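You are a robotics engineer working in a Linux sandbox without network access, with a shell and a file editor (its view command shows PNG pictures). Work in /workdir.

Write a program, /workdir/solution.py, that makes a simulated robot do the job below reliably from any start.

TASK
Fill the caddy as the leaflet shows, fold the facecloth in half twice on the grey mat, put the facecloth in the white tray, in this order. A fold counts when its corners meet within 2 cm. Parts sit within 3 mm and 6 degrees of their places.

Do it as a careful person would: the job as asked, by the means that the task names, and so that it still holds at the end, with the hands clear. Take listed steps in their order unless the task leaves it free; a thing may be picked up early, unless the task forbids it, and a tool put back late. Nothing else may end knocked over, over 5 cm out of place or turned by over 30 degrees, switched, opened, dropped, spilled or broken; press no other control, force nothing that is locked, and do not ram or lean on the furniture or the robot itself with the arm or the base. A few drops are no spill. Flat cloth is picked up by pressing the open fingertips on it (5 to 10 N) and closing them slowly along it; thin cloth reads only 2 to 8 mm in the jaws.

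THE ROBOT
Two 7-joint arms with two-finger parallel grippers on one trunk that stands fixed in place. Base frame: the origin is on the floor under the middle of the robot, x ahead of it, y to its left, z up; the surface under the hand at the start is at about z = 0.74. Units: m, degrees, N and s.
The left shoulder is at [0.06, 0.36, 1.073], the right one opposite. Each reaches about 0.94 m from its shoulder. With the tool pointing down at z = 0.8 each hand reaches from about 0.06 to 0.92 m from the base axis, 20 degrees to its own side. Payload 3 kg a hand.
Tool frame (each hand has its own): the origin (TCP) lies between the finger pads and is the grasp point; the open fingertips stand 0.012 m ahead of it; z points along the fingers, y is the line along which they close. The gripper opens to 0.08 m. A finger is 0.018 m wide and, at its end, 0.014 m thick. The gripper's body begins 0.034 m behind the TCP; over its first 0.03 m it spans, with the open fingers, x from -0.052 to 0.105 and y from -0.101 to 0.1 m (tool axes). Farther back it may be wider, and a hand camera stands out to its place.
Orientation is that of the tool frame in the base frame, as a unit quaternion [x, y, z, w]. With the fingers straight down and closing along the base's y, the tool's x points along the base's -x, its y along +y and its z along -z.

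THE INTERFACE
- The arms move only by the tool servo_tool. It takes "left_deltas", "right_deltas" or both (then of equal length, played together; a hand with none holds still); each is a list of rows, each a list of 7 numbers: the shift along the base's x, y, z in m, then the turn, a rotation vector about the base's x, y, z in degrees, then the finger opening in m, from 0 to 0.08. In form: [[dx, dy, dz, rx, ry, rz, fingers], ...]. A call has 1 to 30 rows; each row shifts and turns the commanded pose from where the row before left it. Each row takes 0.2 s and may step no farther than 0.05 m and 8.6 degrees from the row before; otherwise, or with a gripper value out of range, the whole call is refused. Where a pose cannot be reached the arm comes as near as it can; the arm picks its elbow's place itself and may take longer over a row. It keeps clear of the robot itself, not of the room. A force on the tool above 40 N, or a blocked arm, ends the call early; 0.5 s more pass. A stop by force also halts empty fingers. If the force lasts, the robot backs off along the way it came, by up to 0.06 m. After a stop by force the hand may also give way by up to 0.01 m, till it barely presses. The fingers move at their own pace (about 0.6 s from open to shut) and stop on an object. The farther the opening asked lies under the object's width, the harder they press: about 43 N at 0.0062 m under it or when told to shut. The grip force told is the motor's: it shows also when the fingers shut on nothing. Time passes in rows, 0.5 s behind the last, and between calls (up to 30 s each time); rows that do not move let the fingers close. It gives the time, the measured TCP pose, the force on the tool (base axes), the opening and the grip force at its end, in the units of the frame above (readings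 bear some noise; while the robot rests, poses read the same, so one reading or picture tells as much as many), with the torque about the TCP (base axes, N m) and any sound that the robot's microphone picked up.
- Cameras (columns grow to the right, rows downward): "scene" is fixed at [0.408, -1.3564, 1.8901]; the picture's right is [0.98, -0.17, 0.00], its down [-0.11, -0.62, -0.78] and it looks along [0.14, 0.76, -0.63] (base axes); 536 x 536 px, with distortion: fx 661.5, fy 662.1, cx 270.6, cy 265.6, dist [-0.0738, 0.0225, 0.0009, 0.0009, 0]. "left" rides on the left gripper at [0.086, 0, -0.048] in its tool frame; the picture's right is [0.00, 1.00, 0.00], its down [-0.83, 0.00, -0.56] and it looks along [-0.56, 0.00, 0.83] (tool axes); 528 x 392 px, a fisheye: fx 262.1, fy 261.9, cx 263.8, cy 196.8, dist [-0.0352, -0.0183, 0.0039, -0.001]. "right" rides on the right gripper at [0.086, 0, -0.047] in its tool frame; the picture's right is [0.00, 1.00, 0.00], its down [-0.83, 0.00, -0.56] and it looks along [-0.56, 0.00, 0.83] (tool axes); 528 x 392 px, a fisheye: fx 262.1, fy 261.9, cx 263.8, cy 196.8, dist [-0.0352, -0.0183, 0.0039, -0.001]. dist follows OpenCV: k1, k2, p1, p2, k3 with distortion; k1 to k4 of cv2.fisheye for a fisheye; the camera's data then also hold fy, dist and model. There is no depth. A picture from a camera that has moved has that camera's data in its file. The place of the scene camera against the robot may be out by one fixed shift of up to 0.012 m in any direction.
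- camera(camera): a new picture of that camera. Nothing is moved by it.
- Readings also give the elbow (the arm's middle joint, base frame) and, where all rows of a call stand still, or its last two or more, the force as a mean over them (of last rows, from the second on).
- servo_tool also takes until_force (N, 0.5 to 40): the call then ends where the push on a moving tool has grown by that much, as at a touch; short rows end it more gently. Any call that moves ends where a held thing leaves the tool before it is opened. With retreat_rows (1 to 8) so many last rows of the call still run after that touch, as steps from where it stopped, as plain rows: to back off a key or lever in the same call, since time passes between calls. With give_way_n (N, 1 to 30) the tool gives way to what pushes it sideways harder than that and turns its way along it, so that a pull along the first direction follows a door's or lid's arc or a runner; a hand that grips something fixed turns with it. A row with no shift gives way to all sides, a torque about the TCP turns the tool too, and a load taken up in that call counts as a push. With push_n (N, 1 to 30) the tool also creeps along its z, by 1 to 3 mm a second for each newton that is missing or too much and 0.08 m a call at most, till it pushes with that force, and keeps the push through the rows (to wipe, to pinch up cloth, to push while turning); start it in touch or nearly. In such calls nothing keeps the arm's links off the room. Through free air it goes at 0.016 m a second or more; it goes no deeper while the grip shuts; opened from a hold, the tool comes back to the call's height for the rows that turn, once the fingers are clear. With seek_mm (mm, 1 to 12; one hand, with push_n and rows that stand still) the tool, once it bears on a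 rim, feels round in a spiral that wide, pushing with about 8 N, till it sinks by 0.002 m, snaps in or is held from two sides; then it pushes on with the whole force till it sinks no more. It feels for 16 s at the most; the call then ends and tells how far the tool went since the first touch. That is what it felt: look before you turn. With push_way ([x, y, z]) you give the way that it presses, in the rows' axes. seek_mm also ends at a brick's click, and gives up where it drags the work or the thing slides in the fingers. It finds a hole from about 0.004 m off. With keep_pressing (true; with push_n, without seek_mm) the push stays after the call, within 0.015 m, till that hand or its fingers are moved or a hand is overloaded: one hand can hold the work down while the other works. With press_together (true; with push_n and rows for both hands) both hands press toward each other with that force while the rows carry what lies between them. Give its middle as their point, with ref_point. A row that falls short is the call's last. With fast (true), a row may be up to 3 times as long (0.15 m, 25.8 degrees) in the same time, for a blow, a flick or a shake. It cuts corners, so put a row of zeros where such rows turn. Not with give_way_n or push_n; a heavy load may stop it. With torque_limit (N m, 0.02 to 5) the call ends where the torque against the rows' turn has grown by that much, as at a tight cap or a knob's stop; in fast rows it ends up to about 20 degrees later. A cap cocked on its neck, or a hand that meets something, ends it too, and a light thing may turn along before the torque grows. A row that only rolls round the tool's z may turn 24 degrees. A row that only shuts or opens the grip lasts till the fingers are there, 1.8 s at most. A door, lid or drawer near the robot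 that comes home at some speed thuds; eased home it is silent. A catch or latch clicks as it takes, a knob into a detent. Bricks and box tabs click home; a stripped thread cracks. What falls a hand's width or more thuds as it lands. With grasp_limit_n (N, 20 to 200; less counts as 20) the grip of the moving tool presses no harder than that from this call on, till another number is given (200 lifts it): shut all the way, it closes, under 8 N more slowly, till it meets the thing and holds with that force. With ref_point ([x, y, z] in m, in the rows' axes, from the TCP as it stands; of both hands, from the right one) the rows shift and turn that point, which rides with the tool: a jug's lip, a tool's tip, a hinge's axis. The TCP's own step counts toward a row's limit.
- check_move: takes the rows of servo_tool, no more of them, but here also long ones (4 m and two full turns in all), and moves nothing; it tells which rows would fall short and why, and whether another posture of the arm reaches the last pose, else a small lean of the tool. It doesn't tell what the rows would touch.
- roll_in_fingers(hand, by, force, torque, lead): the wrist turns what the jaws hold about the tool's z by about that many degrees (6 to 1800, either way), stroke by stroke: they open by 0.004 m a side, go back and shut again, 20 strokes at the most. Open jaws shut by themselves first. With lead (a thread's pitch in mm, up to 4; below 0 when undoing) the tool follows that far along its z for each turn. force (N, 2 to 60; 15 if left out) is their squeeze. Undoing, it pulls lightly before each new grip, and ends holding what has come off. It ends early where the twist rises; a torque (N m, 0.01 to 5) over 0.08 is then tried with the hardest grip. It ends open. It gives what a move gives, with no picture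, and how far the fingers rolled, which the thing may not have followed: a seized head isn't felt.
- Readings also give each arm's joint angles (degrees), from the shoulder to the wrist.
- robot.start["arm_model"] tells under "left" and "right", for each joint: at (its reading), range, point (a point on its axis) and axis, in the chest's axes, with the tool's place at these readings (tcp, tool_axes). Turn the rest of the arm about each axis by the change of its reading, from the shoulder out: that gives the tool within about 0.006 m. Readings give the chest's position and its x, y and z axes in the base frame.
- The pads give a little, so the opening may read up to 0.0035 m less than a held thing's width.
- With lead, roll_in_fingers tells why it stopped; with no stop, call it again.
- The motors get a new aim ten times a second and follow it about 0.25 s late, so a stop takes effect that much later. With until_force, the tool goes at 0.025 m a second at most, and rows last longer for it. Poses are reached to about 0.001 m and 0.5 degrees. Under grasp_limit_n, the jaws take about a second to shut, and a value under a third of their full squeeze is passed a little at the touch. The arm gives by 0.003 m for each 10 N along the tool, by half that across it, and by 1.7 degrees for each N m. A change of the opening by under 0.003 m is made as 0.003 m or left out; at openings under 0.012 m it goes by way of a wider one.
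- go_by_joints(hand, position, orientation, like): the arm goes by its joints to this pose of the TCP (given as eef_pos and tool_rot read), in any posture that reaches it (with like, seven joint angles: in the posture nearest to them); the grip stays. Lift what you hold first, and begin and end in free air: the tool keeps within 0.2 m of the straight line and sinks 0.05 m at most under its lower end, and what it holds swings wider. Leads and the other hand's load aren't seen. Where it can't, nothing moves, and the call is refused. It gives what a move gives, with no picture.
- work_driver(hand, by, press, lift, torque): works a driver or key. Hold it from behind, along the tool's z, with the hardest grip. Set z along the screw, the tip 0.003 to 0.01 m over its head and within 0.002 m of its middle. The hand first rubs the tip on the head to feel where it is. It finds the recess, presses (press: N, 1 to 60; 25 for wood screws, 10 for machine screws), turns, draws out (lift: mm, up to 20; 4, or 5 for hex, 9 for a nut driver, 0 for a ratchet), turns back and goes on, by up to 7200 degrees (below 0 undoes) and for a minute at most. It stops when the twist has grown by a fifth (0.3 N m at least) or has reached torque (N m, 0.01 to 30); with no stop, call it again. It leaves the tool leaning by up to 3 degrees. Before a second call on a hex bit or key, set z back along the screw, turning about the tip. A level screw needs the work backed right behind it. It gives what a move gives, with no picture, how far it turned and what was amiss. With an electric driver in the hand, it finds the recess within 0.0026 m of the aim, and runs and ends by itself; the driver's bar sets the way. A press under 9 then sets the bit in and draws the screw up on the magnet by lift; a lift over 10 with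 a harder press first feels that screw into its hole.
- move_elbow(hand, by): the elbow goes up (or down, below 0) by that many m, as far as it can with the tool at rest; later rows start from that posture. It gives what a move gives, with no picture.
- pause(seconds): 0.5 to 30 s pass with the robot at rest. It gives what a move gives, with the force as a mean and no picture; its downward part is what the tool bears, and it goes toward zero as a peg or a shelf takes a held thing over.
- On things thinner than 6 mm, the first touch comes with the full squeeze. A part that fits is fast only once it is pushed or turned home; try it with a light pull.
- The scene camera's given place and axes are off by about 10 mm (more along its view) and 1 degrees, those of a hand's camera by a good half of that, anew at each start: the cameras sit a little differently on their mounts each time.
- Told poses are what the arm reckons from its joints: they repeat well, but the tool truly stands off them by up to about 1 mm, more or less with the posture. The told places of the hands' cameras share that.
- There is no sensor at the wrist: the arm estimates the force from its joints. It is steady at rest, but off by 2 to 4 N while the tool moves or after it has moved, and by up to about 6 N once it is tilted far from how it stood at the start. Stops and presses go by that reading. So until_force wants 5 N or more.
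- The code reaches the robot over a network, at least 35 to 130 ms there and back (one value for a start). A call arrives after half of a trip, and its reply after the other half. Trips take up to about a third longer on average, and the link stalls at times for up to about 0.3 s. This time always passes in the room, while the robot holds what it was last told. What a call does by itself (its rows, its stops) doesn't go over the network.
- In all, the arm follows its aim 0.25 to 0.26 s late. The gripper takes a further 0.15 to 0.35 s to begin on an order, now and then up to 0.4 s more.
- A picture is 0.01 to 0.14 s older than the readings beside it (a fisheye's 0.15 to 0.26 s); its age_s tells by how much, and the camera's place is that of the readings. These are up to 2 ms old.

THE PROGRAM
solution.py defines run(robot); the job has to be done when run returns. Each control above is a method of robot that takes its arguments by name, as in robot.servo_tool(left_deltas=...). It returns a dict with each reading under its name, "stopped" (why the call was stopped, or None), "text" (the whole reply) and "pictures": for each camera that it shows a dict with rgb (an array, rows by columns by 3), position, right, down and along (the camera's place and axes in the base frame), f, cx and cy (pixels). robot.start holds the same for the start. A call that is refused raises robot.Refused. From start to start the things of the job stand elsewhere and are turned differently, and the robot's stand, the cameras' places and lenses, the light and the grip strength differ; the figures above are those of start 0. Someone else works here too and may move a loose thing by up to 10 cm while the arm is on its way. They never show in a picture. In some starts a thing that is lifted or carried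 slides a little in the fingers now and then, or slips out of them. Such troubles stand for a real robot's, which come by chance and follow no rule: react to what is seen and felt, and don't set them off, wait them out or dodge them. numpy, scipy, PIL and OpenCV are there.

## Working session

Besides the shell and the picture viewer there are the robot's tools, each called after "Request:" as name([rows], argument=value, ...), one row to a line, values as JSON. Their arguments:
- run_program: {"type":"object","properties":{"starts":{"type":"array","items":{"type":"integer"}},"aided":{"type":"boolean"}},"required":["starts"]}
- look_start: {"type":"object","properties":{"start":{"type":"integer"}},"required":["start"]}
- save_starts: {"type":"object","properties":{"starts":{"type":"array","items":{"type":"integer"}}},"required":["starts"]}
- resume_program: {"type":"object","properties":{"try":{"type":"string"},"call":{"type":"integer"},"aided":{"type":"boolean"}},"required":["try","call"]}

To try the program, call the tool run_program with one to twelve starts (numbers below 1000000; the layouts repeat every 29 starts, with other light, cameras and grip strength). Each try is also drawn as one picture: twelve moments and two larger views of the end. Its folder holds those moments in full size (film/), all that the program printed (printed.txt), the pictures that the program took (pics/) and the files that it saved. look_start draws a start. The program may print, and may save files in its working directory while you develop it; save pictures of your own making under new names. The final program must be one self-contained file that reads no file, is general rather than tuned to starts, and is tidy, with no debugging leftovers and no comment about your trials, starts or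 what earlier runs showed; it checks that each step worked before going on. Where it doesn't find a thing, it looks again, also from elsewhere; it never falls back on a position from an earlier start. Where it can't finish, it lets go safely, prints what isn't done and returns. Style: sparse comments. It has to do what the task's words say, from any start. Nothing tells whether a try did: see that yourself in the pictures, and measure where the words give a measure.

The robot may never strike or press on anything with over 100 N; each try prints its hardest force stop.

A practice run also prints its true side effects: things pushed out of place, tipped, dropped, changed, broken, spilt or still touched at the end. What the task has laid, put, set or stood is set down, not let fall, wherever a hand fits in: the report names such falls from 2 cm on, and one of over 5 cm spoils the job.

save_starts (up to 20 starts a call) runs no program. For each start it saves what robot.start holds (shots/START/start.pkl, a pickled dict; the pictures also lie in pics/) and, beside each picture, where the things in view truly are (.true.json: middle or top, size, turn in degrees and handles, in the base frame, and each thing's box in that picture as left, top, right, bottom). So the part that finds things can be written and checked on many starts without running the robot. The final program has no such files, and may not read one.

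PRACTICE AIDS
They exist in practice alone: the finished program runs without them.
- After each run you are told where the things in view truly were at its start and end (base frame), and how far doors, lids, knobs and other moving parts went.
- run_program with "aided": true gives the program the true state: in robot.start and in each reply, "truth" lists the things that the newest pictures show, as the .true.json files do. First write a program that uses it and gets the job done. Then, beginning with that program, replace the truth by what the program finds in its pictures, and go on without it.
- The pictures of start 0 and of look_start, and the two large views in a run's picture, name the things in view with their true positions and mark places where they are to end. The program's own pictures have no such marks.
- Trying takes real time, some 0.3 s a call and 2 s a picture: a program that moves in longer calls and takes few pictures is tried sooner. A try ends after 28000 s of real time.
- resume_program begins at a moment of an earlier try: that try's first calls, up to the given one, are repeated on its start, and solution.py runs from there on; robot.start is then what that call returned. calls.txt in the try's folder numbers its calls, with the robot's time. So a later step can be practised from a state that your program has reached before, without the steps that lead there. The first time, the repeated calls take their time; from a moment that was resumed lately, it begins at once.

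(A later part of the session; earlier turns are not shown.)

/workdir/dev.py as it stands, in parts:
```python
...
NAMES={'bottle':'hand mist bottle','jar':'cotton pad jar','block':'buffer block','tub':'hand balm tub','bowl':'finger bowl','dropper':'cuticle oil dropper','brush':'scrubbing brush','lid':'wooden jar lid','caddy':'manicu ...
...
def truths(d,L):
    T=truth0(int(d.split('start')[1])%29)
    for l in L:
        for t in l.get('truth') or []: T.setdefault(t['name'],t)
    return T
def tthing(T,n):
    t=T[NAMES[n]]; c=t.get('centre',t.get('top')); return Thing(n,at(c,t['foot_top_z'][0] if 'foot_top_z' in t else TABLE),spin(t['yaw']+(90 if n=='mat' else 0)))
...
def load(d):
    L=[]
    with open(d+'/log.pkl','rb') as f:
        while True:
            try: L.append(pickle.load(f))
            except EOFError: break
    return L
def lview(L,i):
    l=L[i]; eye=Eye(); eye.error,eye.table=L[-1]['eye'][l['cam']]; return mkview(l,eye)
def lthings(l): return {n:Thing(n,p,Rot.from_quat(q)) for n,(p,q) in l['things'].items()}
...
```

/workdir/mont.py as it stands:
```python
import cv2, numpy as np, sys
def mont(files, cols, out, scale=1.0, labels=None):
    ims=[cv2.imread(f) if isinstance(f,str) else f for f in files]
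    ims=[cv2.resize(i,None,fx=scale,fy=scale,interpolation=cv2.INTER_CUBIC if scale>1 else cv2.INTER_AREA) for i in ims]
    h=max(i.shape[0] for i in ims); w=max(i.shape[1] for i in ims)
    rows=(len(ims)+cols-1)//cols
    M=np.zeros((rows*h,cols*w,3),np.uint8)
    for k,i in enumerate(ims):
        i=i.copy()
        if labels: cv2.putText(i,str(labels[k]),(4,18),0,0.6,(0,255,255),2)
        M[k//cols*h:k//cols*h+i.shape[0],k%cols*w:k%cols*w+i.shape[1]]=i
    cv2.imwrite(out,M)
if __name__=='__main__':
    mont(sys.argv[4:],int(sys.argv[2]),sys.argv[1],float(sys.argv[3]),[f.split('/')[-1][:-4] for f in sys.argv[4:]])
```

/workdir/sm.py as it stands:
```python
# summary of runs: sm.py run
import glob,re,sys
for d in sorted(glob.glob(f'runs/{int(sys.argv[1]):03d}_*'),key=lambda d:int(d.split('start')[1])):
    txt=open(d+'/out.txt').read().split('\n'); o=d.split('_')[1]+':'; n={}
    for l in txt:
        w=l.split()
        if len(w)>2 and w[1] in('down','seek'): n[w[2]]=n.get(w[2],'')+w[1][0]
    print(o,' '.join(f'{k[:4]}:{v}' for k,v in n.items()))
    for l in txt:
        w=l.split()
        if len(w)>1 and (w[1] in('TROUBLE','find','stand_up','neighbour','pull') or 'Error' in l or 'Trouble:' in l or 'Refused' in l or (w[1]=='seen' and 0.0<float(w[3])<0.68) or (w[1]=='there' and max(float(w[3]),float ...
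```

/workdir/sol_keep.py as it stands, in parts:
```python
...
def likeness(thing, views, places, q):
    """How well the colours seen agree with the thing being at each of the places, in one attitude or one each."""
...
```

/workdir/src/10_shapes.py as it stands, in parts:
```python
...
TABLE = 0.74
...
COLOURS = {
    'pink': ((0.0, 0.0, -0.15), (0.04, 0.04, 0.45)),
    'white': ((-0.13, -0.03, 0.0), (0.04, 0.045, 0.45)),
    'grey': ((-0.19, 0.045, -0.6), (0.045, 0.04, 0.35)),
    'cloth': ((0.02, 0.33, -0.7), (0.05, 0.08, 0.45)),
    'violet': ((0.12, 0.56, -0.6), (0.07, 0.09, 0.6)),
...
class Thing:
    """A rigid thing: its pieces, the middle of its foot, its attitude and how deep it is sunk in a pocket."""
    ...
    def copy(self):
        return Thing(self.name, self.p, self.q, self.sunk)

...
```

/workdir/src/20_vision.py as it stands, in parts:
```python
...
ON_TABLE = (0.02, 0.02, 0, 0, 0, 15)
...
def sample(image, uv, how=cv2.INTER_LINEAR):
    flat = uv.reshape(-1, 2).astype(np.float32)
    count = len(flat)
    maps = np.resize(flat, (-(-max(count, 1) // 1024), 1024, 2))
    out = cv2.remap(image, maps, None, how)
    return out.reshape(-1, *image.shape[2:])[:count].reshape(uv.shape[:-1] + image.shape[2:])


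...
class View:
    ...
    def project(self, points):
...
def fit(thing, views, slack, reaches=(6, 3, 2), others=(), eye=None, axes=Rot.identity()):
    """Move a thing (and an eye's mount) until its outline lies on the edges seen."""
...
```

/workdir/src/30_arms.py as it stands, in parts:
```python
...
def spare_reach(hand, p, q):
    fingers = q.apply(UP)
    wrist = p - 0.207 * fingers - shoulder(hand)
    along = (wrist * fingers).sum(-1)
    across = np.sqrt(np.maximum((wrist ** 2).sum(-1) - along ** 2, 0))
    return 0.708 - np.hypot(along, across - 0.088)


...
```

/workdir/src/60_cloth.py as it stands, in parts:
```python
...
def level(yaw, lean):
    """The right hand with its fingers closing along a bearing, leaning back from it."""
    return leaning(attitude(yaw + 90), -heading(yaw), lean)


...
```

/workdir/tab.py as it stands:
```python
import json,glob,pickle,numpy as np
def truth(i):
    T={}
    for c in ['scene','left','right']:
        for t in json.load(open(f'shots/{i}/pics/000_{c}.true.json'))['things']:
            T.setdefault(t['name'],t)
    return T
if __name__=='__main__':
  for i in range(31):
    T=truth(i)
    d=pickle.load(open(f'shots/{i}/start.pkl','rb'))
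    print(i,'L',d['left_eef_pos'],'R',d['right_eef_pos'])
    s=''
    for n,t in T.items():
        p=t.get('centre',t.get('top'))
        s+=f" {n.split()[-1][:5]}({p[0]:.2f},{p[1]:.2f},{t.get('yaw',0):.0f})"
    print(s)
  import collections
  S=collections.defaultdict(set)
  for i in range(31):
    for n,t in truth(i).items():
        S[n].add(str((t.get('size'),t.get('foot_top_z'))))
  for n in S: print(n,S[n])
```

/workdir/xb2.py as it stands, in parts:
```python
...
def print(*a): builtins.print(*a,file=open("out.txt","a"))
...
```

View /workdir/v/m.png

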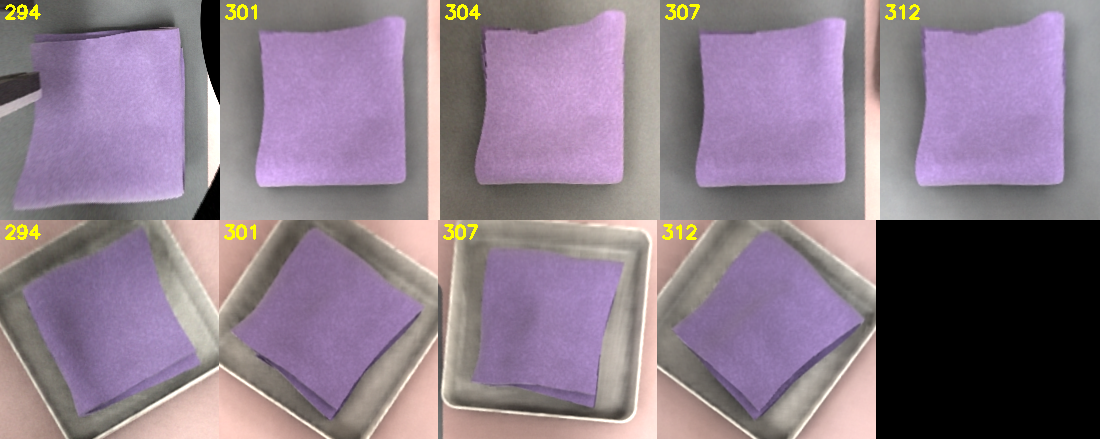

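```bash
cd /workdir && grep -h "short" runs/091_start{294,298,307,310}/out.txt | cut -c1-140; grep -B6 -A3 -m1 "short" runs/091_start304/out.txt | cut -c1-170; grep -v "call" runs/091_start313/out.txt | sed -n '/lid/,$p' | head -24 | cut -c1-150; grep "pic.*lid" runs/091_start313/out.txt | head -8;  python3 sm.py 91 | grep -A28 start310 | cut -c1-140
```

```text
404.1 short right [  83.8   22.3 -115.2] 93.487 None [20.8, 79.9, -13.2, 26.7, 13.4, 73.6, -78.9]
403.0 short right [-12.6  -0.7  36.9] 0.562 None [18.9, 81.5, 23.0, 25.6, -24.0, 74.6, -61.8]
403.0 TROUBLE the arm fell short
412.3 short right [-25.8   0.4 -31.9] 0.401 None [15.8, 84.0, 21.7, 24.8, -22.9, 73.2, -66.3]
328.9 short left [246.8  96.8 -15.7] 138.603 stopped in row 4 (left hand): the held thing left the tool; the commanded pose is now the measu
373.5 short left [ -8.9 -53.6   9.9] 77.0 None [-2.4, 73.5, 8.7, 25.4, -11.6, 85.5, -98.1]
373.5 TROUBLE the arm fell short
416.7 short left [ 0.8  0.  21.8] 0.298 stopped in row 11 (left hand): the force on the tool changed by as much as was asked; the commanded 
560.6 short left [-222.   231.8   -8.2] 55.498 stopped in row 5 (left hand): the held thing left the tool; the commanded pose is now the mea
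720.4 short right [-3.5  0.1 16. ] 0.45 None [18.3, 82.6, 22.7, 26.7, -23.9, 72.5, -60.8]
720.4 TROUBLE the arm fell short
473.7   pic 45 call 225 outline 
473.7 outline 2 [[477.9, -86.5], [476.2, -222.3], [636.6, -227.1], [633.0, -87.7]] [157.8 137.6] -0.395
473.7 ## 2 [[487, -227], [475, -224], [486, -219], [491, -215]] top 0.772 0.28
473.7 off 0.395 [-1.2 -1.7]
492.0   pic 46 call 231 peek 
492.0 %% clamp 2 [[3, -32, 4], [-5, -24, 18], [3, -20, 15], [-2, -23, -9]] 7.3 42.0 0.0 46
493.8 short right [ -40.1   -0.3 -129.2] 9.086 None [36.9, 36.1, -20.4, 105.0, -164.2, -33.1, 98.2]
493.8 TROUBLE the arm fell short
494.6 short right [-162.9  -24.   -59.7] 9.907 None [37.6, 34.5, -21.0, 106.2, -164.3, -32.6, 98.1]
500.9 short right [ 17.1  -0.3 -66.8] 0.457 None [32.9, 46.8, -15.9, 92.3, -164.8, -33.1, 100.5]
160.2 plan lid (0.029, 0.013, 0, 0) 0.019 0.024
164.1 there lid 0.357 0.409 [-19.1 -45.    0. ]
164.1 TROUBLE the lid has moved
174.8 find lid 0.0 0.0 0.504 [ 603.7 -751.9  746.6] 91.994
194.7 find lid 0.0 0.0 0.505 [ 629.2 -847.9  789.3] 84.78
194.7 TROUBLE the lid was not found
216.3 find lid 0.0 0.0 0.486 [ 610.1 -750.6  742.9] 102.481
235.8 find lid 0.568 0.0 0.549 [ 634.6 -865.4  784.1] 68.315
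235.8 plan lid (0.029, 0.013, 0, 0) 0.017 0.022
253.4 there lid 0.404 0.382 [-0.4  0.3  0. ]
253.4 TROUBLE the lid has moved
264.3 find lid 0.0 0.0 0.469 [  585.  -1072.7   797.6] 154.053
284.1 find lid 0.649 0.0 0.581 [  616.4 -1172.2   802.8] 172.653
284.1 plan lid (0.029, 0.013, 0, 0) 0.016 0.021
296.0 short right [-61.3 281.8  95.1] 17.981 None [-47.1, 65.4, -3.9, 29.0, 2.8, 82.4, 9.6]
296.0 TROUBLE the arm fell short
306.5 find lid 0.0 0.0 0.553 [  546.5 -1190.6   795.4] 141.71
306.5 stand_up lid [  546.5 -1190.6   795.4] 141.71 0 (0.029, 0.013, 0, 0) 0.021 -0.056 -1.525 -0.223 [ 565.5 -510.   740. ] [-0.2 -0.9 -0.3] [ 0.9 -0
306.5 stand_up lid [  546.5 -1190.6   795.4] 141.71 55 (0.029, 0.013, 0, 0) 0.027 0.021 -1.325 0.046 [ 565.5 -550.   757.6] [ 0.1 -0.9 -0.4] [ 0.4 -0.
306.5 TROUBLE there is no room to take the lid
326.7 find lid 0.0 0.0 0.5 [  496.4 -1247.4   785.2] 151.173
346.3 find lid 0.632 0.0 0.483 [  454.  -1097.8   717.9] 114.66
346.3 plan lid (0.029, 0.013, 0, 0) 0.016 0.021
362.7 short right [-98.  400.8 108.5] 20.274 None [-58.3, 64.6, -5.8, 28.2, 5.1, 86.3, -0.6]
164.1   pic 23 call 87 take lid
168.7   pic 24 call 89 find lid
171.8   pic 25 call 91 find lid
174.8   pic 26 call 93 find lid
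188.6   pic 27 call 95 find lid
191.6   pic 28 call 97 find lid
194.7   pic 29 call 99 find lid
210.0   pic 30 call 101 find lid
start310: bott:d jar:d tub:d bloc:d lid:ddddddddd brus:dddd drop:d bowl:ds
    92.0 pull 0.033 0.046 [-40. 0. 0.]
    232.4 TROUBLE the lid does not go into its place
    297.5 TROUBLE the brush slipped out
    307.6 find brush 0.0 0.721 0.863 [851. 430.9 772.2] 20.302
    307.6 stand_up brush [851. 430.9 772.2] 20.302 0 (0.026, 0.066, 90, -0.004) 0.005 0.012 0.014 0.036 [615.7 330. 740. ] [ 0.2 -0. -1. ] [
    328.9 TROUBLE the brush slipped out
    345.4 find brush 0.0 0.431 0.743 [948.1 316.3 828.6] 146.063
    345.4 stand_up brush [948.1 316.3 828.6] 146.063 0 (0.026, 0.021, 0, 0.021) 0.012 -1 0.02 -9 [615.7 290. 740. ] [ 0.7 -0.2 -0.7] [-1. 0.
    345.4 stand_up brush [948.1 316.3 828.6] 146.063 90 (0.026, 0.021, 0, 0.021) 0.012 -1 0.02 -9 [615.7 290. 751.7] [ 0.7 -0.2 -0.7] [-1. -
    345.4 TROUBLE there is no room to take the brush
    362.9 find brush 0.0 0.481 0.758 [851.6 429.2 778.6] 25.161
    362.9 stand_up brush [851.6 429.2 778.6] 25.161 0 (0.026, 0.066, 90, -0.004) 0.001 0.012 -0.03 0.036 [615.7 330. 740. ] [ 0.1 0.2 -1. ] 
    373.5 TROUBLE the arm fell short
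    385.3 find brush 0.0 0.615 0.792 [852.9 431.3 777.5] 16.75
    385.3 stand_up brush [852.9 431.3 777.5] 16.75 0 (0.026, 0.066, 90, -0.004) 0.01 0.012 0.006 0.037 [615.7 330. 740. ] [ 0.1 0.1 -1. ] [-
    459.8 TROUBLE the brush does not go into its place
    560.6 TROUBLE the bowl slipped out
    570.9 find bowl 0.71 0.0 0.77 [617.3 542.9 756.8] 0.993
    720.4 TROUBLE the arm fell short
    746.0 TROUBLE final the facecloth was not found
start312: bott:d jar:d tub:d bloc:d lid:d brus:ds drop:d bowl:d
start313: bott:d jar:d tub:d bloc:d
    164.1 there lid 0.357 0.409 [-19.1 -45. 0. ]
    164.1 TROUBLE the lid has moved
    174.8 find lid 0.0 0.0 0.504 [ 603.7 -751.9 746.6] 91.994
    194.7 find lid 0.0 0.0 0.505 [ 629.2 -847.9 789.3] 84.78
    194.7 TROUBLE the lid was not found
    216.3 find lid 0.0 0.0 0.486 [ 610.1 -750.6 742.9] 102.481
```

```bash
cd /workdir && cat dev.py && cat src/25_search.py && python3 -c "
from dev import *
L=load('runs/091_start313')
print(L[5]['things'].get('lid'))
mont([L[i]['pic']['rgb'][...,::-1].copy() for i in (0,1,2,3,4,23)],3,'v/m.png',0.8,[str(i) for i in (0,1,2,3,4,23)])"
```

```text
import glob,pickle,sys,time,json
exec(''.join(open(f).read() for f in sorted(glob.glob('/workdir/src/*.py'))))
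from mont import mont
from tab import truth as truth0
NAMES={'bottle':'hand mist bottle','jar':'cotton pad jar','block':'buffer block','tub':'hand balm tub','bowl':'finger bowl','dropper':'cuticle oil dropper','brush':'scrubbing brush','lid':'wooden jar lid','caddy':'manicure caddy','mat':'grey mat','tray':'tray'}
def mkview(l,eye):
    h=l['cam']; st=l['st']
    v=View(l['pic'],eye,(np.array(st[h+'_eef_pos']),Rot.from_quat(st[h+'_tool_rot'])),st[h+'_opening']); v.tag=l['tag']; return v
def truths(d,L):
    T=truth0(int(d.split('start')[1])%29)
    for l in L:
        for t in l.get('truth') or []: T.setdefault(t['name'],t)
    return T
def tthing(T,n):
    t=T[NAMES[n]]; c=t.get('centre',t.get('top')); return Thing(n,at(c,t['foot_top_z'][0] if 'foot_top_z' in t else TABLE),spin(t['yaw']+(90 if n=='mat' else 0)))
def draw(v,things,others=(),S=3,reach=3,box=None,pad=15):
    im=cv2.resize(v.rgb[...,::-1].astype(np.uint8),None,fx=S,fy=S,interpolation=cv2.INTER_CUBIC)
    hid=cv2.resize(v.clear,None,fx=S,fy=S,interpolation=cv2.INTER_NEAREST)==0; im[hid,0]=im[hid,0]//2+100
    sc=v.paint([*things,*others]); A=[]
    for t in things:
        for pc in t.pieces:
            _,uv,n=v.contour(t,pc); A.append(uv)
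            for u in uv: cv2.circle(im,tuple(np.round((u+.5)*S-.5).astype(int).tolist()),0,(0,0,255),-1)
        loc,uv,n,k=v.edges(t,sc,reach)
        for u in uv: cv2.circle(im,tuple(np.round((u+.5)*S-.5).astype(int).tolist()),1,(0,255,0),-1)
    if box is None:
        A=np.vstack(A); box=[*(A.min(0)-pad).clip(0),*(A.max(0)+pad)]
    b=(np.array(box)*S).astype(int); im=im[b[1]:b[3],b[0]:b[2]]
    return cv2.rotate(np.ascontiguousarray(im),cv2.ROTATE_180)
np.set_printoptions(precision=2,suppress=True,linewidth=200)
def trace(*a): print(*a)
def load(d):
    L=[]
    with open(d+'/log.pkl','rb') as f:
        while True:
            try: L.append(pickle.load(f))
            except EOFError: break
    return L
def lview(L,i):
    l=L[i]; eye=Eye(); eye.error,eye.table=L[-1]['eye'][l['cam']]; return mkview(l,eye)
def lthings(l): return {n:Thing(n,p,Rot.from_quat(q)) for n,(p,q) in l['things'].items()}
def rdir(r,s): return glob.glob(f'runs/{int(r):03d}_start{s}')[0]


def probes(thing):
    """Points on a thing's coloured faces and, with a negative weight, just beside it."""
    rows = []
    pieces = [piece for piece in thing.pieces if piece.surface in (*COLOURS, 'light', 'tufts')]
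    widths = [np.ptp(piece.rings[1, :, 0]) for piece in pieces]
    count = 16 if thing.radius > 0.1 else 8
    for k, piece in enumerate(pieces):
        low, high = (spaced(ring, count) for ring in piece.rings)
        outward = high * [1, 1, 0] / np.linalg.norm(high[:, :2], axis=1)[:, None]
        if high[0, 2] - low[0, 2] > 0.005:
            rows += [(piece.surface, p * [0.9, 0.9, 1], n, 1) for p, n in zip((low + high) / 2, outward)]
        if max(widths[k + 1:], default=0) < widths[k] / 2:
            inset = min(0.012, np.linalg.norm(high[:, :2], axis=1).min() / 4)
            rows += [(piece.surface, p - n * inset, UP, 1) for p, n in zip(high, outward)]
            if widths[k] > 0.55 * max(widths):
                rows += [(piece.surface, p + n * 0.012, UP, -0.6) for p, n in zip(high, outward)]
    return rows


def spaced(ring, count):
    ring = np.vstack([ring, ring[:1]])
    along = np.r_[0, np.cumsum(np.linalg.norm(np.diff(ring, axis=0), axis=1))]
    return np.stack([np.interp(np.arange(count) * along[-1] / count, along, c) for c in ring.T], -1)


def likeness(thing, views, places, q):
    """How well the colours seen agree with the thing being at each of the places, in one attitude or one each."""
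    sums = {}
    turn = q.as_matrix()
    for surface, point, normal, sign in probes(thing):
        points = places + turn @ point
        total = sums.setdefault(surface, np.full((2, len(places)), [[0.05], [0.5]]))
        for view in views:
            ray = view.p - points
            uv = view.project(points)
            weight = ((ray * (turn @ normal)).sum(1) / np.linalg.norm(ray, axis=1)).clip(0)
            weight *= sample(view.clear, uv, cv2.INTER_NEAREST)
            share = sample(view.share[surface], uv)
            if surface == 'grey':
                share += sample(view.share['cloth'], uv)
            total += [sign * weight * share, weight * (sign > 0)]
    return np.exp(np.mean([np.log((a / b).clip(0) + 0.1) for a, b in sums.values()], 0)) - 0.1


def grid(low, high, step, z=TABLE):
    x, y = np.meshgrid(np.arange(low[0], high[0], step), np.arange(low[1], high[1], step))
    return np.c_[x.ravel(), y.ravel(), np.full(x.size, z)]


def search(thing, views, places, step, yaws=None):
    """Stand the thing at the best of the places and yaws; gives its likeness there."""
    yaws = np.arange(0, thing.period or 1, 22.5) if yaws is None else np.array(yaws)
    for _ in range(2):
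        scores = np.array([likeness(thing, views, places, spin(yaw)) for yaw in yaws])
        k, i = np.unravel_index(scores.argmax(), scores.shape)
        thing.p, thing.q = places[i], spin(yaws[k])
        places = grid(thing.p - 1.5 * step, thing.p + 1.6 * step, step / 3, thing.p[2])
        yaws = yaws[k] + (np.arange(-20, 21, 5) if len(yaws) > 1 else np.zeros(1))
    return scores.max()


def standing(thing, views, places, step, others=(), yaws=None):
    """The best fit of a thing that stands upright at one of the places."""
    fits = [Thing(thing.name)]
    for _ in range(6):
        guess = Thing(thing.name)
        if not len(places) or search(guess, views, places, step, yaws) < 0.25:
            break
        for turn in (0, 22, 45, -22) if thing.name == 'block' else (0,):
            fits.append(Thing(thing.name, guess.p, spin(turn) * guess.q))
            fit(fits[-1], views, ON_TABLE, (8, 5, 3, 2), others)
        if max(result.support for result in fits) > 0.7:
            break
        places = places[np.linalg.norm(places - guess.p, axis=1) > 0.025]
    return max(fits, key=lambda result: result.support)


def fallen(thing, views, centre, reach, others=(), guesses=()):
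    """The best fit of a thing in any attitude near a point."""
    random, count = np.random.default_rng(0), 30000
    middles = at(centre, TABLE + 0.04) + random.uniform(-1, 1, (count, 3)) * [reach, reach, 0.032]
    turns = Rot.from_quat(random.normal(size=(count, 4)))
    for spread in (1, 0.6, 0.35, 0.2, 0.1, 0):
        places = middles - turns.apply(UP) * thing.height / 2
        scores = likeness(thing, views, places, turns) * (gap(middles, others) > 0)
        best = np.argsort(-scores)[:100]
        pick = np.repeat(best, 30)
        middles = middles[pick] + random.normal(size=(len(pick), 3)) * 0.012 * spread
        found = [Thing(thing.name, places[i], turns[i]) for i in best[::12] if scores[i] > 0.25]
        turns = Rot.from_rotvec(random.normal(size=(len(pick), 3)) * 0.45 * spread) * turns[pick]
    fits = [*found, *guesses]
    for guess in fits:
        for reaches in ((10, 6, 4), (5, 3, 3, 2)):
            fit(guess, views, FREE, reaches, others)
    return max([thing.copy(), *fits], key=lambda result: result.support)


def calibrate(eye, views, target, places, yaws, turns):
    """Find the target, and from its outline in several views the error of the camera's mount."""
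    guesses = []
    for along in (0, -0.014, 0.014):
        eye.set([0, 0, along, 0, 0, 0], views)
        guesses.append((search(target, views[:3], places, 0.014, yaws), eye.error, target.copy()))
    _, error, guess = max(guesses, key=lambda result: result[0])
    fits = []
    for turn in turns:
        eye.set(error, views)
        turned = Thing(target.name, guess.p, spin(turn) * guess.q)
        fits.append((fit(turned, views, ON_TABLE, (18, 12, 7, 4, 2, 2), eye=eye), eye.error, turned))
    _, error, best = max(fits, key=lambda result: result[0])
    target.take_pose(best)
    eye.set(error, views)
(array([ 0.62, -0.65,  0.74]), array([0., 0., 0., 1.]))
```

View /workdir/v/m.png

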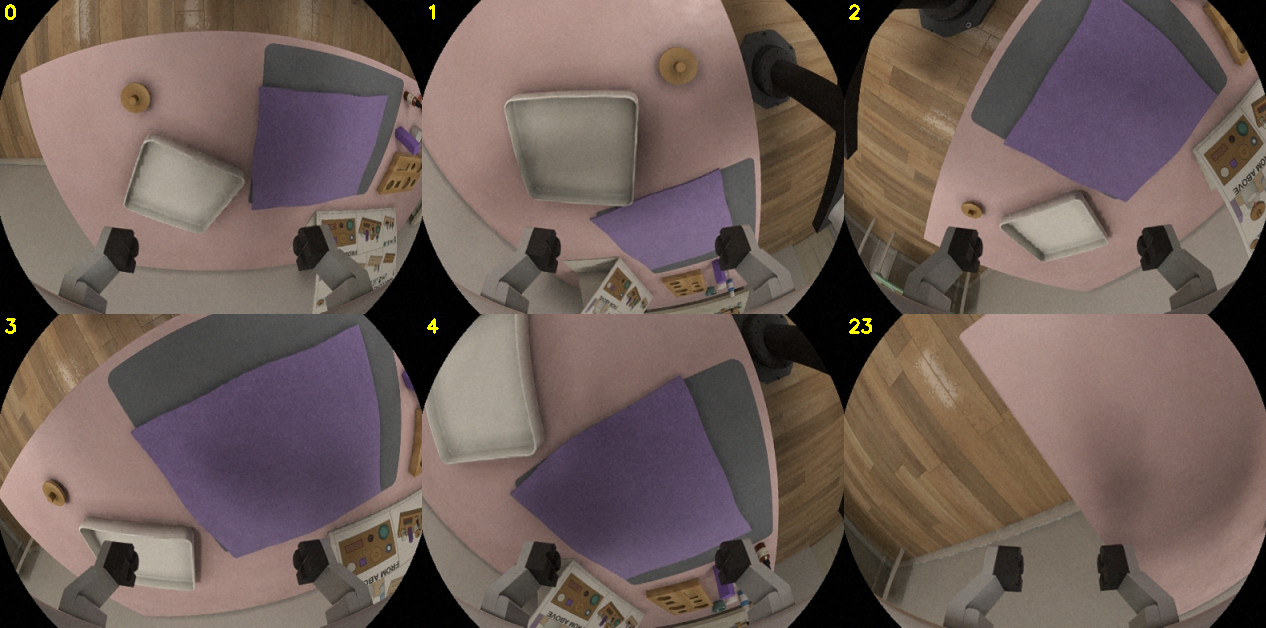

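```bash
cd /workdir && cat src/20_vision.py | sed -n 1,219p; cat > t47.py <<'EOF'
from dev import *
d='runs/091_start313'; L=load(d); vs=[lview(L,i) for i in range(5)]
T=truths(d,L); t=tthing(T,'lid'); th=lthings(L[5]); oth=[th['tray']]
for p in (t.p,th['lid'].p):
    g=Thing('lid',p); print(p,likeness(g,vs,np.array([p]),g.q),[float(likeness(g,[v],np.array([p]),g.q)[0].round(2)) for v in vs],fit(g,vs,ON_TABLE,(8,5,3,2),oth),g.p)
for v in vs:
    u=v.project(t.p[None]+[0.02,0,0.01]); print(sample(v.rgb,u),{k:round(float(sample(s,u)[0]),2) for k,s in v.share.items() if sample(s,u)[0]>0.05})
EOF
python3 t47.py
```

```text
# How far a fit may move a thing: shifts (m) along and turns (degrees) about three axes.
ON_TABLE = (0.02, 0.02, 0, 0, 0, 15)
FREE = (0.01, 0.01, 0.01, 15, 15, 15)


def log_colour(rgb):
    logs = np.log(rgb + 4)
    return np.stack([logs[..., 0] - logs[..., 1], logs[..., 2] - logs[..., 1], logs.mean(-1)], -1)


def sample(image, uv, how=cv2.INTER_LINEAR):
    flat = uv.reshape(-1, 2).astype(np.float32)
    count = len(flat)
    maps = np.resize(flat, (-(-max(count, 1) // 1024), 1024, 2))
    out = cv2.remap(image, maps, None, how)
    return out.reshape(-1, *image.shape[2:])[:count].reshape(uv.shape[:-1] + image.shape[2:])


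def box_corners(x, y, z):
    return np.array([[a, b, c] for a in x for b in y for c in z], float)


def finger_corners(opening, side):
    half = opening / 2
    tip = box_corners((-0.012, 0.012), (half - 0.001, half + 0.016), (-0.01, 0.013))
    root = box_corners((-0.013, 0.013), (half + 0.004, half + 0.028), (-0.034, -0.008))
    return np.vstack([tip, root]) * [1, side, 1]


class Eye:
    """A hand camera: the error of its mount and the colour in which it sees the table."""

    def __init__(self):
        self.error = np.zeros(6)
        self.table = None

    def set(self, error, views):
        self.error = np.array(error, float)
        for view in views:
            view.aim()


class View:
    """One fisheye picture."""

    def __init__(self, picture, eye, tool, opening):
        self.picture, self.eye, self.tool, self.opening = picture, eye, tool, opening
        self.rgb = picture['rgb'].astype(np.float32)
        left, _, right = np.linalg.svd(np.array([picture[k] for k in ('right', 'down', 'along')]).T)
        self.told_axes = left @ right
        self.aim()
        if eye.table is None:
            eye.table = self.table_colour()
        colour = log_colour(cv2.GaussianBlur(self.rgb, (0, 0), 0.7)) - eye.table
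        odds = {name: np.exp(-0.5 * (((colour - mean) / spread) ** 2).sum(-1).clip(0, 60)).astype(np.float32)
                for name, (mean, spread) in COLOURS.items()}
        total = sum(odds.values()) + 1e-6
        self.share = {name: value / total for name, value in odds.items()}
        self.share.update(dict.fromkeys(('light', 'tufts', 'dark'), self.share['white']))
        self.share['grey'] += self.share['white']

    def aim(self):
        self.axes = self.told_axes @ Rot.from_rotvec(self.eye.error[3:]).as_matrix()
        self.p = np.array(self.picture['position']) + self.told_axes @ self.eye.error[:3]
        self.known_clear = None

    def project(self, points):
        q = (points - self.p) @ self.axes
        k = self.picture['dist']
        r = np.hypot(q[..., 0], q[..., 1]) + 1e-12
        t = np.minimum(np.arctan2(r, q[..., 2]), 1.6)
        t2 = t * t
        scale = t * (1 + t2 * (k[0] + t2 * (k[1] + t2 * (k[2] + t2 * k[3])))) / r
        return np.stack([self.picture['f'] * scale * q[..., 0] + self.picture['cx'],
                         self.picture['fy'] * scale * q[..., 1] + self.picture['cy']], -1)

    def table_colour(self):
        x, y = np.meshgrid(np.arange(0.56, 0.88, 0.004), np.arange(-0.3, 0.3, 0.004) + self.p[1])
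        rgb = sample(cv2.GaussianBlur(self.rgb, (0, 0), 1.5), self.project(np.stack([x, y, 0 * x + TABLE], -1)))
        colour = log_colour(rgb.reshape(-1, 3))
        reddish = (colour[:, 0] > 0.07) & (abs(colour[:, 1]) < 0.16) & (colour[:, 2] > 4.3)
        return np.median(colour[reddish] if reddish.any() else colour, 0)

    def fill(self, canvas, points, value):
        hull = cv2.convexHull(self.project(points).astype(np.float32))
        cv2.fillConvexPoly(canvas, np.round(hull * 16).astype(np.int32), value, shift=4)

    @property
    def clear(self):
        if self.known_clear is None:
            self.known_clear = self.clear_part()
        return self.known_clear

    def clear_part(self):
        """Pixels within the lens that the gripper doesn't hide."""
        rows, columns = np.indices(self.rgb.shape[:2])
        inside = np.hypot(columns - self.picture['cx'], rows - self.picture['cy']) < 0.95 * self.picture['f']
        clear = (inside & (rows > 2) & (rows < 0.88 * len(rows))).astype(np.uint8)
        for side in (1, -1):
            self.fill(clear, self.tool[0] + self.tool[1].apply(finger_corners(self.opening, side)), 0)
        return clear

    def paint(self, things):
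        """Number of the piece seen at each pixel, and the list of pieces with their things."""
        canvas = np.zeros(self.clear.shape, np.uint8)
        pieces = [(None, None)]
        for thing in sorted(things, key=lambda t: (t.radius < 0.1, -np.linalg.norm((t.p - self.p)[:2]))):
            for piece in thing.pieces:
                self.fill(canvas, thing.world(thing.exposed(piece)), len(pieces))
                pieces.append((thing, piece))
        return canvas, pieces

    def shows(self, thing, others):
        """Whether most of a thing would be in sight."""
        canvas, pieces = self.paint([thing, *others])
        seen = np.array([owner is thing for owner, _ in pieces])[canvas] & (self.clear > 0)
        return seen.sum() > max(0.8 * (self.paint([thing])[0] > 0).sum(), 300)

    def contour(self, thing, piece):
        """Points along the outline of a piece: in its own frame, in the picture, and their outward normals."""
        points = thing.exposed(piece)
        uv = self.project(thing.world(points))
        corners = points[cv2.convexHull(uv.astype(np.float32), returnPoints=False)[:, 0]]
        corners = np.vstack([corners, corners[:1]])
        outline = self.project(thing.world(corners))
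        along = np.r_[0, np.cumsum(np.linalg.norm(np.diff(outline, axis=0), axis=1))]
        steps = np.arange(1, along[-1] - 1, max(3, along[-1] / 150))
        before, local, after = (np.stack([np.interp(steps + d, along, c) for c in corners.T], -1) for d in (-1, 0, 1))
        a, b, c = (self.project(thing.world(points)) for points in (before, local, after))
        length = np.linalg.norm(c - a, axis=1)
        normal = (c - a)[:, ::-1] * [1, -1] / (length[:, None] + 1e-9)
        smooth = length > 0.95 * (np.linalg.norm(b - a, axis=1) + np.linalg.norm(c - b, axis=1))
        return local[smooth], b[smooth], normal[smooth]

    def edges(self, thing, scene, reach):
        """Edges found near the outline of a thing: its points, where they are seen, normals, number sought."""
        canvas, pieces = scene
        surfaces = np.array([piece.surface if piece else '' for _, piece in pieces])
        found, sought = [], 0
        for number, (owner, piece) in enumerate(pieces):
            if owner is not thing or piece.surface in ('tufts', 'cotton') or (
                    reach > 3 and piece.surface not in self.share):
                continue
            local, uv, normal = self.contour(thing, piece)
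            inner, outer = (sample(canvas, uv + d * normal, cv2.INTER_NEAREST) for d in (-1.5, 2))
            keep = (inner == number) & (outer != number)
            keep &= (surfaces[outer] != piece.surface) | ((reach <= 3) & (outer < number - 1))
            for d in (-3, 3):
                keep &= sample(self.clear, uv + d * normal, cv2.INTER_NEAREST) > 0
            if keep.any():
                local, uv, normal = local[keep], uv[keep], normal[keep]
                offset, good = self.step_along(uv, normal, piece.surface, reach)
                found.append(np.c_[local, uv + normal * offset[:, None], normal][good])
                sought += len(uv)
        found = np.vstack(found) if found else np.zeros((0, 7))
        return found[:, :3], found[:, 3:5], found[:, 5:7], sought

    def step_along(self, uv, normal, surface, reach):
        """Distance along each normal to an edge, and whether it is a clear one. From afar, colours tell which."""
        s = np.arange(-reach - 4, reach + 4.1, 0.5)
        lines = uv[:, None] + normal[:, None] * s[:, None]
        across = normal[:, None, ::-1] * [1, -1]
        rgb = sum(sample(self.rgb, lines + d * across, cv2.INTER_CUBIC) for d in (-1, 0, 1)) / 3
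        slope = np.linalg.norm(rgb[:, 5:-9] - rgb[:, 9:-5], axis=-1) / np.sqrt(rgb[:, 7:-7].mean(-1).clip(0) + 20)
        merit = slope[:, 1:-1] * (slope[:, 1:-1] >= slope[:, :-2]) * (slope[:, 1:-1] >= slope[:, 2:])
        if reach > 3 and surface == 'dark':
            level = np.log(rgb.mean(-1).clip(1))
            merit *= (level[:, 11:-5] - level[:, 5:-11] > 0.08) * sample(self.share['wood'], lines[:, 13:-3])
        elif reach > 3:
            level = sample(self.share[surface], lines)
            merit *= level[:, 3:-13] - level[:, 13:-3] > 0.4
        rows = np.arange(len(uv))
        best = (merit * (1 - 0.5 * (s[8:-8] / reach) ** 2)).argmax(1)
        a, b, c = (slope[rows, best + d] for d in (0, 1, 2))
        return s[best + 8] + 0.25 * (a - c) / np.minimum(a - 2 * b + c, -1e-6), merit[rows, best] > 0.6


def support(thing, views, others=()):
    """The share of a thing's visible outline that lies on edges."""
    hits = sought = 0
    for view in views:
        pixels = np.clip(0.18 / np.linalg.norm(thing.middle - view.p), 1, 2)
        local, uv, normal, count = view.edges(thing, view.paint([thing, *others]), 2 if pixels < 1.3 else 3)
        hits += (abs(((view.project(thing.world(local)) - uv) * normal).sum(1)) < pixels).sum()
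        sought += count
    return hits / max(sought, 25)


def fit(thing, views, slack, reaches=(6, 3, 2), others=(), eye=None, axes=Rot.identity()):
    """Move a thing (and an eye's mount) until its outline lies on the edges seen."""
    scale = np.r_[slack[:3], np.radians(slack[3:]), np.repeat([0.01, 0.015], 3) * (eye is not None)]
    free = np.flatnonzero(scale)
    middle, q, mount = thing.middle, thing.q, eye.error if eye else None

    def apply(x):
        change = np.zeros(12)
        change[free] = x * scale[free]
        thing.place(middle + axes.apply(change[:3]), Rot.from_rotvec(axes.apply(change[3:6])) * q)
        if eye:
            eye.set(mount + change[6:], views)

    def residuals(x):
        apply(x)
        return np.concatenate([((view.project(thing.world(local)) - uv) * normal).sum(1)
                               for view, (local, uv, normal, _) in zip(views, matches)] + [x])

    def slopes(x):
        here = residuals(x)
        return np.stack([(residuals(x + d) - here) / 1e-4 for d in np.eye(len(x)) * 1e-4], 1)

    x = np.zeros(len(free))
    for reach in reaches:
        matches = [view.edges(thing, view.paint([thing, *others]), reach) for view in views]
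        x = least_squares(residuals, x, slopes, loss='cauchy', f_scale=reach / 4, xtol=1e-3, ftol=1e-4, max_nfev=15).x
        apply(x)
    thing.support = support(thing, views, others)
    return thing.support
[ 0.61 -0.34  0.74] [0.8] [0.82, 0.89, 0.7, 0.71, 0.1] 0.9182692307692307 [ 0.61 -0.34  0.74]
[ 0.62 -0.65  0.74] [0.58] [0.63, 0.1, 0.1, 0.25, 0.1] 0.5555555555555556 [ 0.61 -0.66  0.74]
[[124.95  93.01  55.31]] {'wood': 0.85, 'yellow': 0.14}
[[124.    93.5   60.25]] {'wood': 0.93, 'yellow': 0.07}
[[142.27 107.71  65.83]] {'wood': 0.89, 'yellow': 0.11}
[[145.41 110.72  65.62]] {'wood': 0.85, 'yellow': 0.15}
[[0. 0. 0.]] {}
```

```bash
cd /workdir && cat > t48.py <<'EOF'
from dev import *
print(list(COLOURS))
for d in sorted(glob.glob('runs/091_*'))+sorted(glob.glob('runs/090_*')):
    L=load(d); th=lthings(L[12]); m=th['mat'].p; out=[]
    for i,sg in ((0,-1),(1,-1),(5,1),(6,1)):
        v=lview(L,i); ys=m[1]+sg*np.arange(0.4,1.1,0.004)
        X,Y=np.meshgrid(m[0]+np.array([-0.15,-0.1,-0.05,0.0]),ys); uv=v.project(np.stack([X,Y,0*X+TABLE],-1))
        s=sample(v.share['table'] if 'table' in v.share else v.share['pink'],uv); c=sample(v.clear,uv,cv2.INTER_NEAREST)
        ok=(s>0.5).any(1); last=np.flatnonzero(ok).max() if ok.any() else 0
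        out.append((round(ys[last]-m[1],2),int(c[min(last+3,len(ys)-1)].sum())))
    print(d[-3:],m[:2],[(float(a),b) for a,b in out])
T=[truth0(s) for s in range(29)]
for n in NAMES.values():
    P=np.array([np.array(t[n].get('centre',t[n].get('top')))[:2]-t['grey mat']['top'][:2] for t in T if n in t]); print(n,P.min(0),P.max(0))
EOF
python3 t48.py
```

```text
['pink', 'white', 'grey', 'cloth', 'violet', 'blue', 'teal', 'wood', 'yellow', 'red', 'amber', 'black']
294 [ 0.75 -0.06] [(-0.69, 3), (-0.48, 0), (0.71, 2), (0.71, 4)]
298 [0.74 0.04] [(-0.69, 4), (-0.57, 0), (0.67, 0), (0.71, 4)]
301 [0.69 0.04] [(-0.69, 3), (-0.52, 0), (0.63, 0), (0.71, 4)]
304 [ 0.69 -0.16] [(-0.68, 0), (-0.4, 0), (0.71, 4), (0.71, 4)]
307 [ 0.74 -0.01] [(-0.69, 3), (-0.52, 0), (0.71, 0), (0.71, 4)]
310 [0.75 0.04] [(-0.68, 4), (-0.57, 0), (0.67, 0), (0.71, 4)]
312 [ 0.69 -0.06] [(-0.69, 1), (-0.44, 0), (0.71, 1), (0.71, 4)]
313 [0.7  0.04] [(-0.69, 3), (-0.53, 0), (0.62, 0), (0.84, 1)]
288 [0.69 0.04] [(-0.68, 3), (-0.53, 0), (0.63, 0), (0.71, 4)]
289 [ 0.69 -0.06] [(-0.69, 1), (-0.43, 0), (0.71, 1), (0.71, 4)]
293 [ 0.69 -0.11] [(-0.69, 0), (-0.4, 0), (0.71, 2), (0.71, 4)]
295 [0.69 0.04] [(-0.69, 3), (-0.54, 0), (0.64, 0), (0.71, 4)]
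297 [ 0.69 -0.16] [(-0.68, 0), (-0.4, 0), (0.71, 4), (0.71, 4)]
299 [ 0.69 -0.06] [(-0.68, 1), (-0.44, 0), (0.71, 1), (0.71, 4)]
306 [ 0.69 -0.06] [(-0.69, 1), (-0.44, 0), (0.71, 0), (0.71, 4)]
309 [ 0.7  -0.16] [(-0.69, 0), (-0.4, 0), (0.71, 4), (0.71, 4)]
314 [ 0.69 -0.11] [(-0.68, 1), (-0.4, 0), (0.71, 2), (0.71, 4)]
315 [ 0.7  -0.11] [(-0.69, 0), (-0.4, 0), (0.71, 2), (0.7, 4)]
hand mist bottle [-0.14  0.22] [0.15 0.59]
cotton pad jar [-0.17  0.19] [0.14 0.56]
buffer block [-0.17  0.19] [0.14 0.59]
hand balm tub [-0.14  0.19] [0.09 0.54]
finger bowl [-0.18  0.2 ] [0.06 0.57]
cuticle oil dropper [-0.15  0.19] [0.04 0.57]
scrubbing brush [-0.14  0.19] [0.11 0.53]
wooden jar lid [-0.17 -0.38] [-0.03 -0.2 ]
manicure caddy [0.06 0.28] [0.13 0.44]
grey mat [0. 0.] [0. 0.]
tray [ 0.01 -0.36] [ 0.15 -0.29]
```

```bash
cd /workdir && cat > t49.py <<'EOF'
from dev import *
for s in (294,298,307,310):
    d=f'runs/091_start{s}'
    ls=open(d+'/calls.txt').read().split('\n'); 
    t=float([l for l in open(d+'/out.txt') if ' short right' in l][0].split()[0])
    print(s,t,[l[:150] for l in ls if str(t) in l][:2])
for p in ((0.779,-0.03,0.811),(0.7885,-0.03,0.79),(0.792,-0.03,0.774)):
    print([round(float(spare_reach('right',np.array(p),level(0,l))),4) for l in (0,5,10,15,20)])
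L=load('runs/091_start294'); 
for l in L[-9:-4]: print(l['tag'],l['st']['right_eef_pos'],l['st']['right_joint angles'],spare_reach('right',np.array(l['st']['right_eef_pos']),Rot.from_quat(l['st']['right_tool_rot'])))
print([l['st']['text'][:600] for l in L if l['tag']=='outline'][3])
for s in (294,301,304,307,312):
    for l in load(f'runs/091_start{s}'):
        if l['tag']=='peek': print(s,l['st']['right_eef_pos'],l['st']['right_joint angles'])
EOF
python3 t49.py
```

```text
294 404.1 ['200 404.1 s servo_tool']
298 403.0 ['204 403.0 s servo_tool']
307 412.3 ['199 412.3 s servo_tool']
310 720.4 ['356 720.4 s servo_tool']
[0.0027, 0.0181, 0.0325, 0.0457, 0.0576]
[-0.0078, 0.0073, 0.0214, 0.0343, 0.0459]
[-0.0128, 0.0021, 0.016, 0.0286, 0.0398]
outline [0.8312, -0.1228, 0.8148] [20.8, 79.9, -13.2, 26.7, 13.4, 73.6, -78.9] -0.011040121715486517
outline [0.7155, -0.1841, 0.9999] [29.6, 27.3, -17.5, 92.5, 9.2, 61.4, -50.2] 0.10317786159269882
into_tray [0.8323, -0.3471, 0.9494] [15.2, 52.7, -24.7, 59.7, 20.5, 71.3, -7.2] 0.018961604006388244
outline [0.5914, -0.1384, 0.9309] [31.2, 15.2, -8.7, 120.9, 3.4, 44.1, 20.1] 0.21611328445241063
peek [0.5734, -0.1617, 0.7951] [-12.8, 32.5, 29.5, 127.7, -53.1, 21.7, -28.8] 0.26778885154427257
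time: 404.1
left_eef_pos: [0.6302, 0.4985, 0.9997]
left_tool_rot: [0.001, 1.0, 0.0, 0.0]
left_contact_force: [1.0, 1.5, 0.4]
left_ft_torque: [-0.16, 0.09, 0.02]
left_opening: 0.0796
left_grip_force: 0.0
left_joint angles: [-2.5, 11.1, -11.6, 115.5, 2.7, 53.6, -15.6]
left_elbow: [0.1989, 0.3831, 1.368]
right_eef_pos: [0.8312, -0.1228, 0.8148]
right_tool_rot: [0.728, -0.685, 0.003, -0.003]
right_contact_force: [-0.8, -0.4, -1.5]
right_ft_torque: [-0.07, -0.03, 0.02]
right_opening: 0.0349
right_grip_force: 0.2
right_joint angles: [20.8, 79.9, -13.2, 26.7, 13.4, 73.6, -78.9]
right_elbow: [0.3708, 
294 [0.5441, -0.1323, 0.7475] [38.1, 42.5, -0.6, 135.2, -142.0, 78.2, 88.9]
294 [0.5734, -0.1617, 0.7951] [-12.8, 32.5, 29.5, 127.7, -53.1, 21.7, -28.8]
294 [0.8602, -0.4293, 0.7857] [-38.7, 74.7, 46.2, 70.3, -30.8, 32.3, -134.5]
301 [0.4928, -0.0225, 0.7468] [53.6, 44.4, -0.3, 128.4, -125.4, 75.3, 84.4]
301 [0.5235, -0.0668, 0.7955] [-7.1, 34.4, 35.5, 127.0, -58.9, 26.3, -14.1]
301 [0.7535, -0.2887, 0.7842] [-10.3, 46.8, 16.2, 100.1, -78.5, 23.1, 3.4]
304 [0.4948, -0.1397, 0.7465] [37.4, 41.0, 3.9, 142.1, -139.5, 83.7, 90.2]
304 [0.5238, -0.184, 0.7951] [52.6, 44.2, -42.6, 111.3, -130.4, -33.3, 69.5]
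307 [0.5434, -0.0736, 0.7473] [43.1, 44.2, 0.3, 129.1, -135.4, 74.9, 84.9]
307 [0.5727, -0.1175, 0.7949] [-4.8, 33.4, 26.8, 124.6, -50.0, 23.1, -26.7]
307 [0.7995, -0.3323, 0.7848] [-16.9, 53.4, 16.2, 94.3, -54.3, 6.7, -52.1]
312 [0.4941, -0.0384, 0.7462] [50.0, 44.1, 1.9, 130.3, -127.3, 77.7, 84.7]
312 [0.5223, -0.0837, 0.7961] [-12.0, 34.6, 38.5, 128.5, -62.5, 27.1, -12.9]
312 [0.7714, -0.3661, 0.7859] [-18.4, 48.8, 17.9, 97.4, -78.0, 22.0, -2.3]
```

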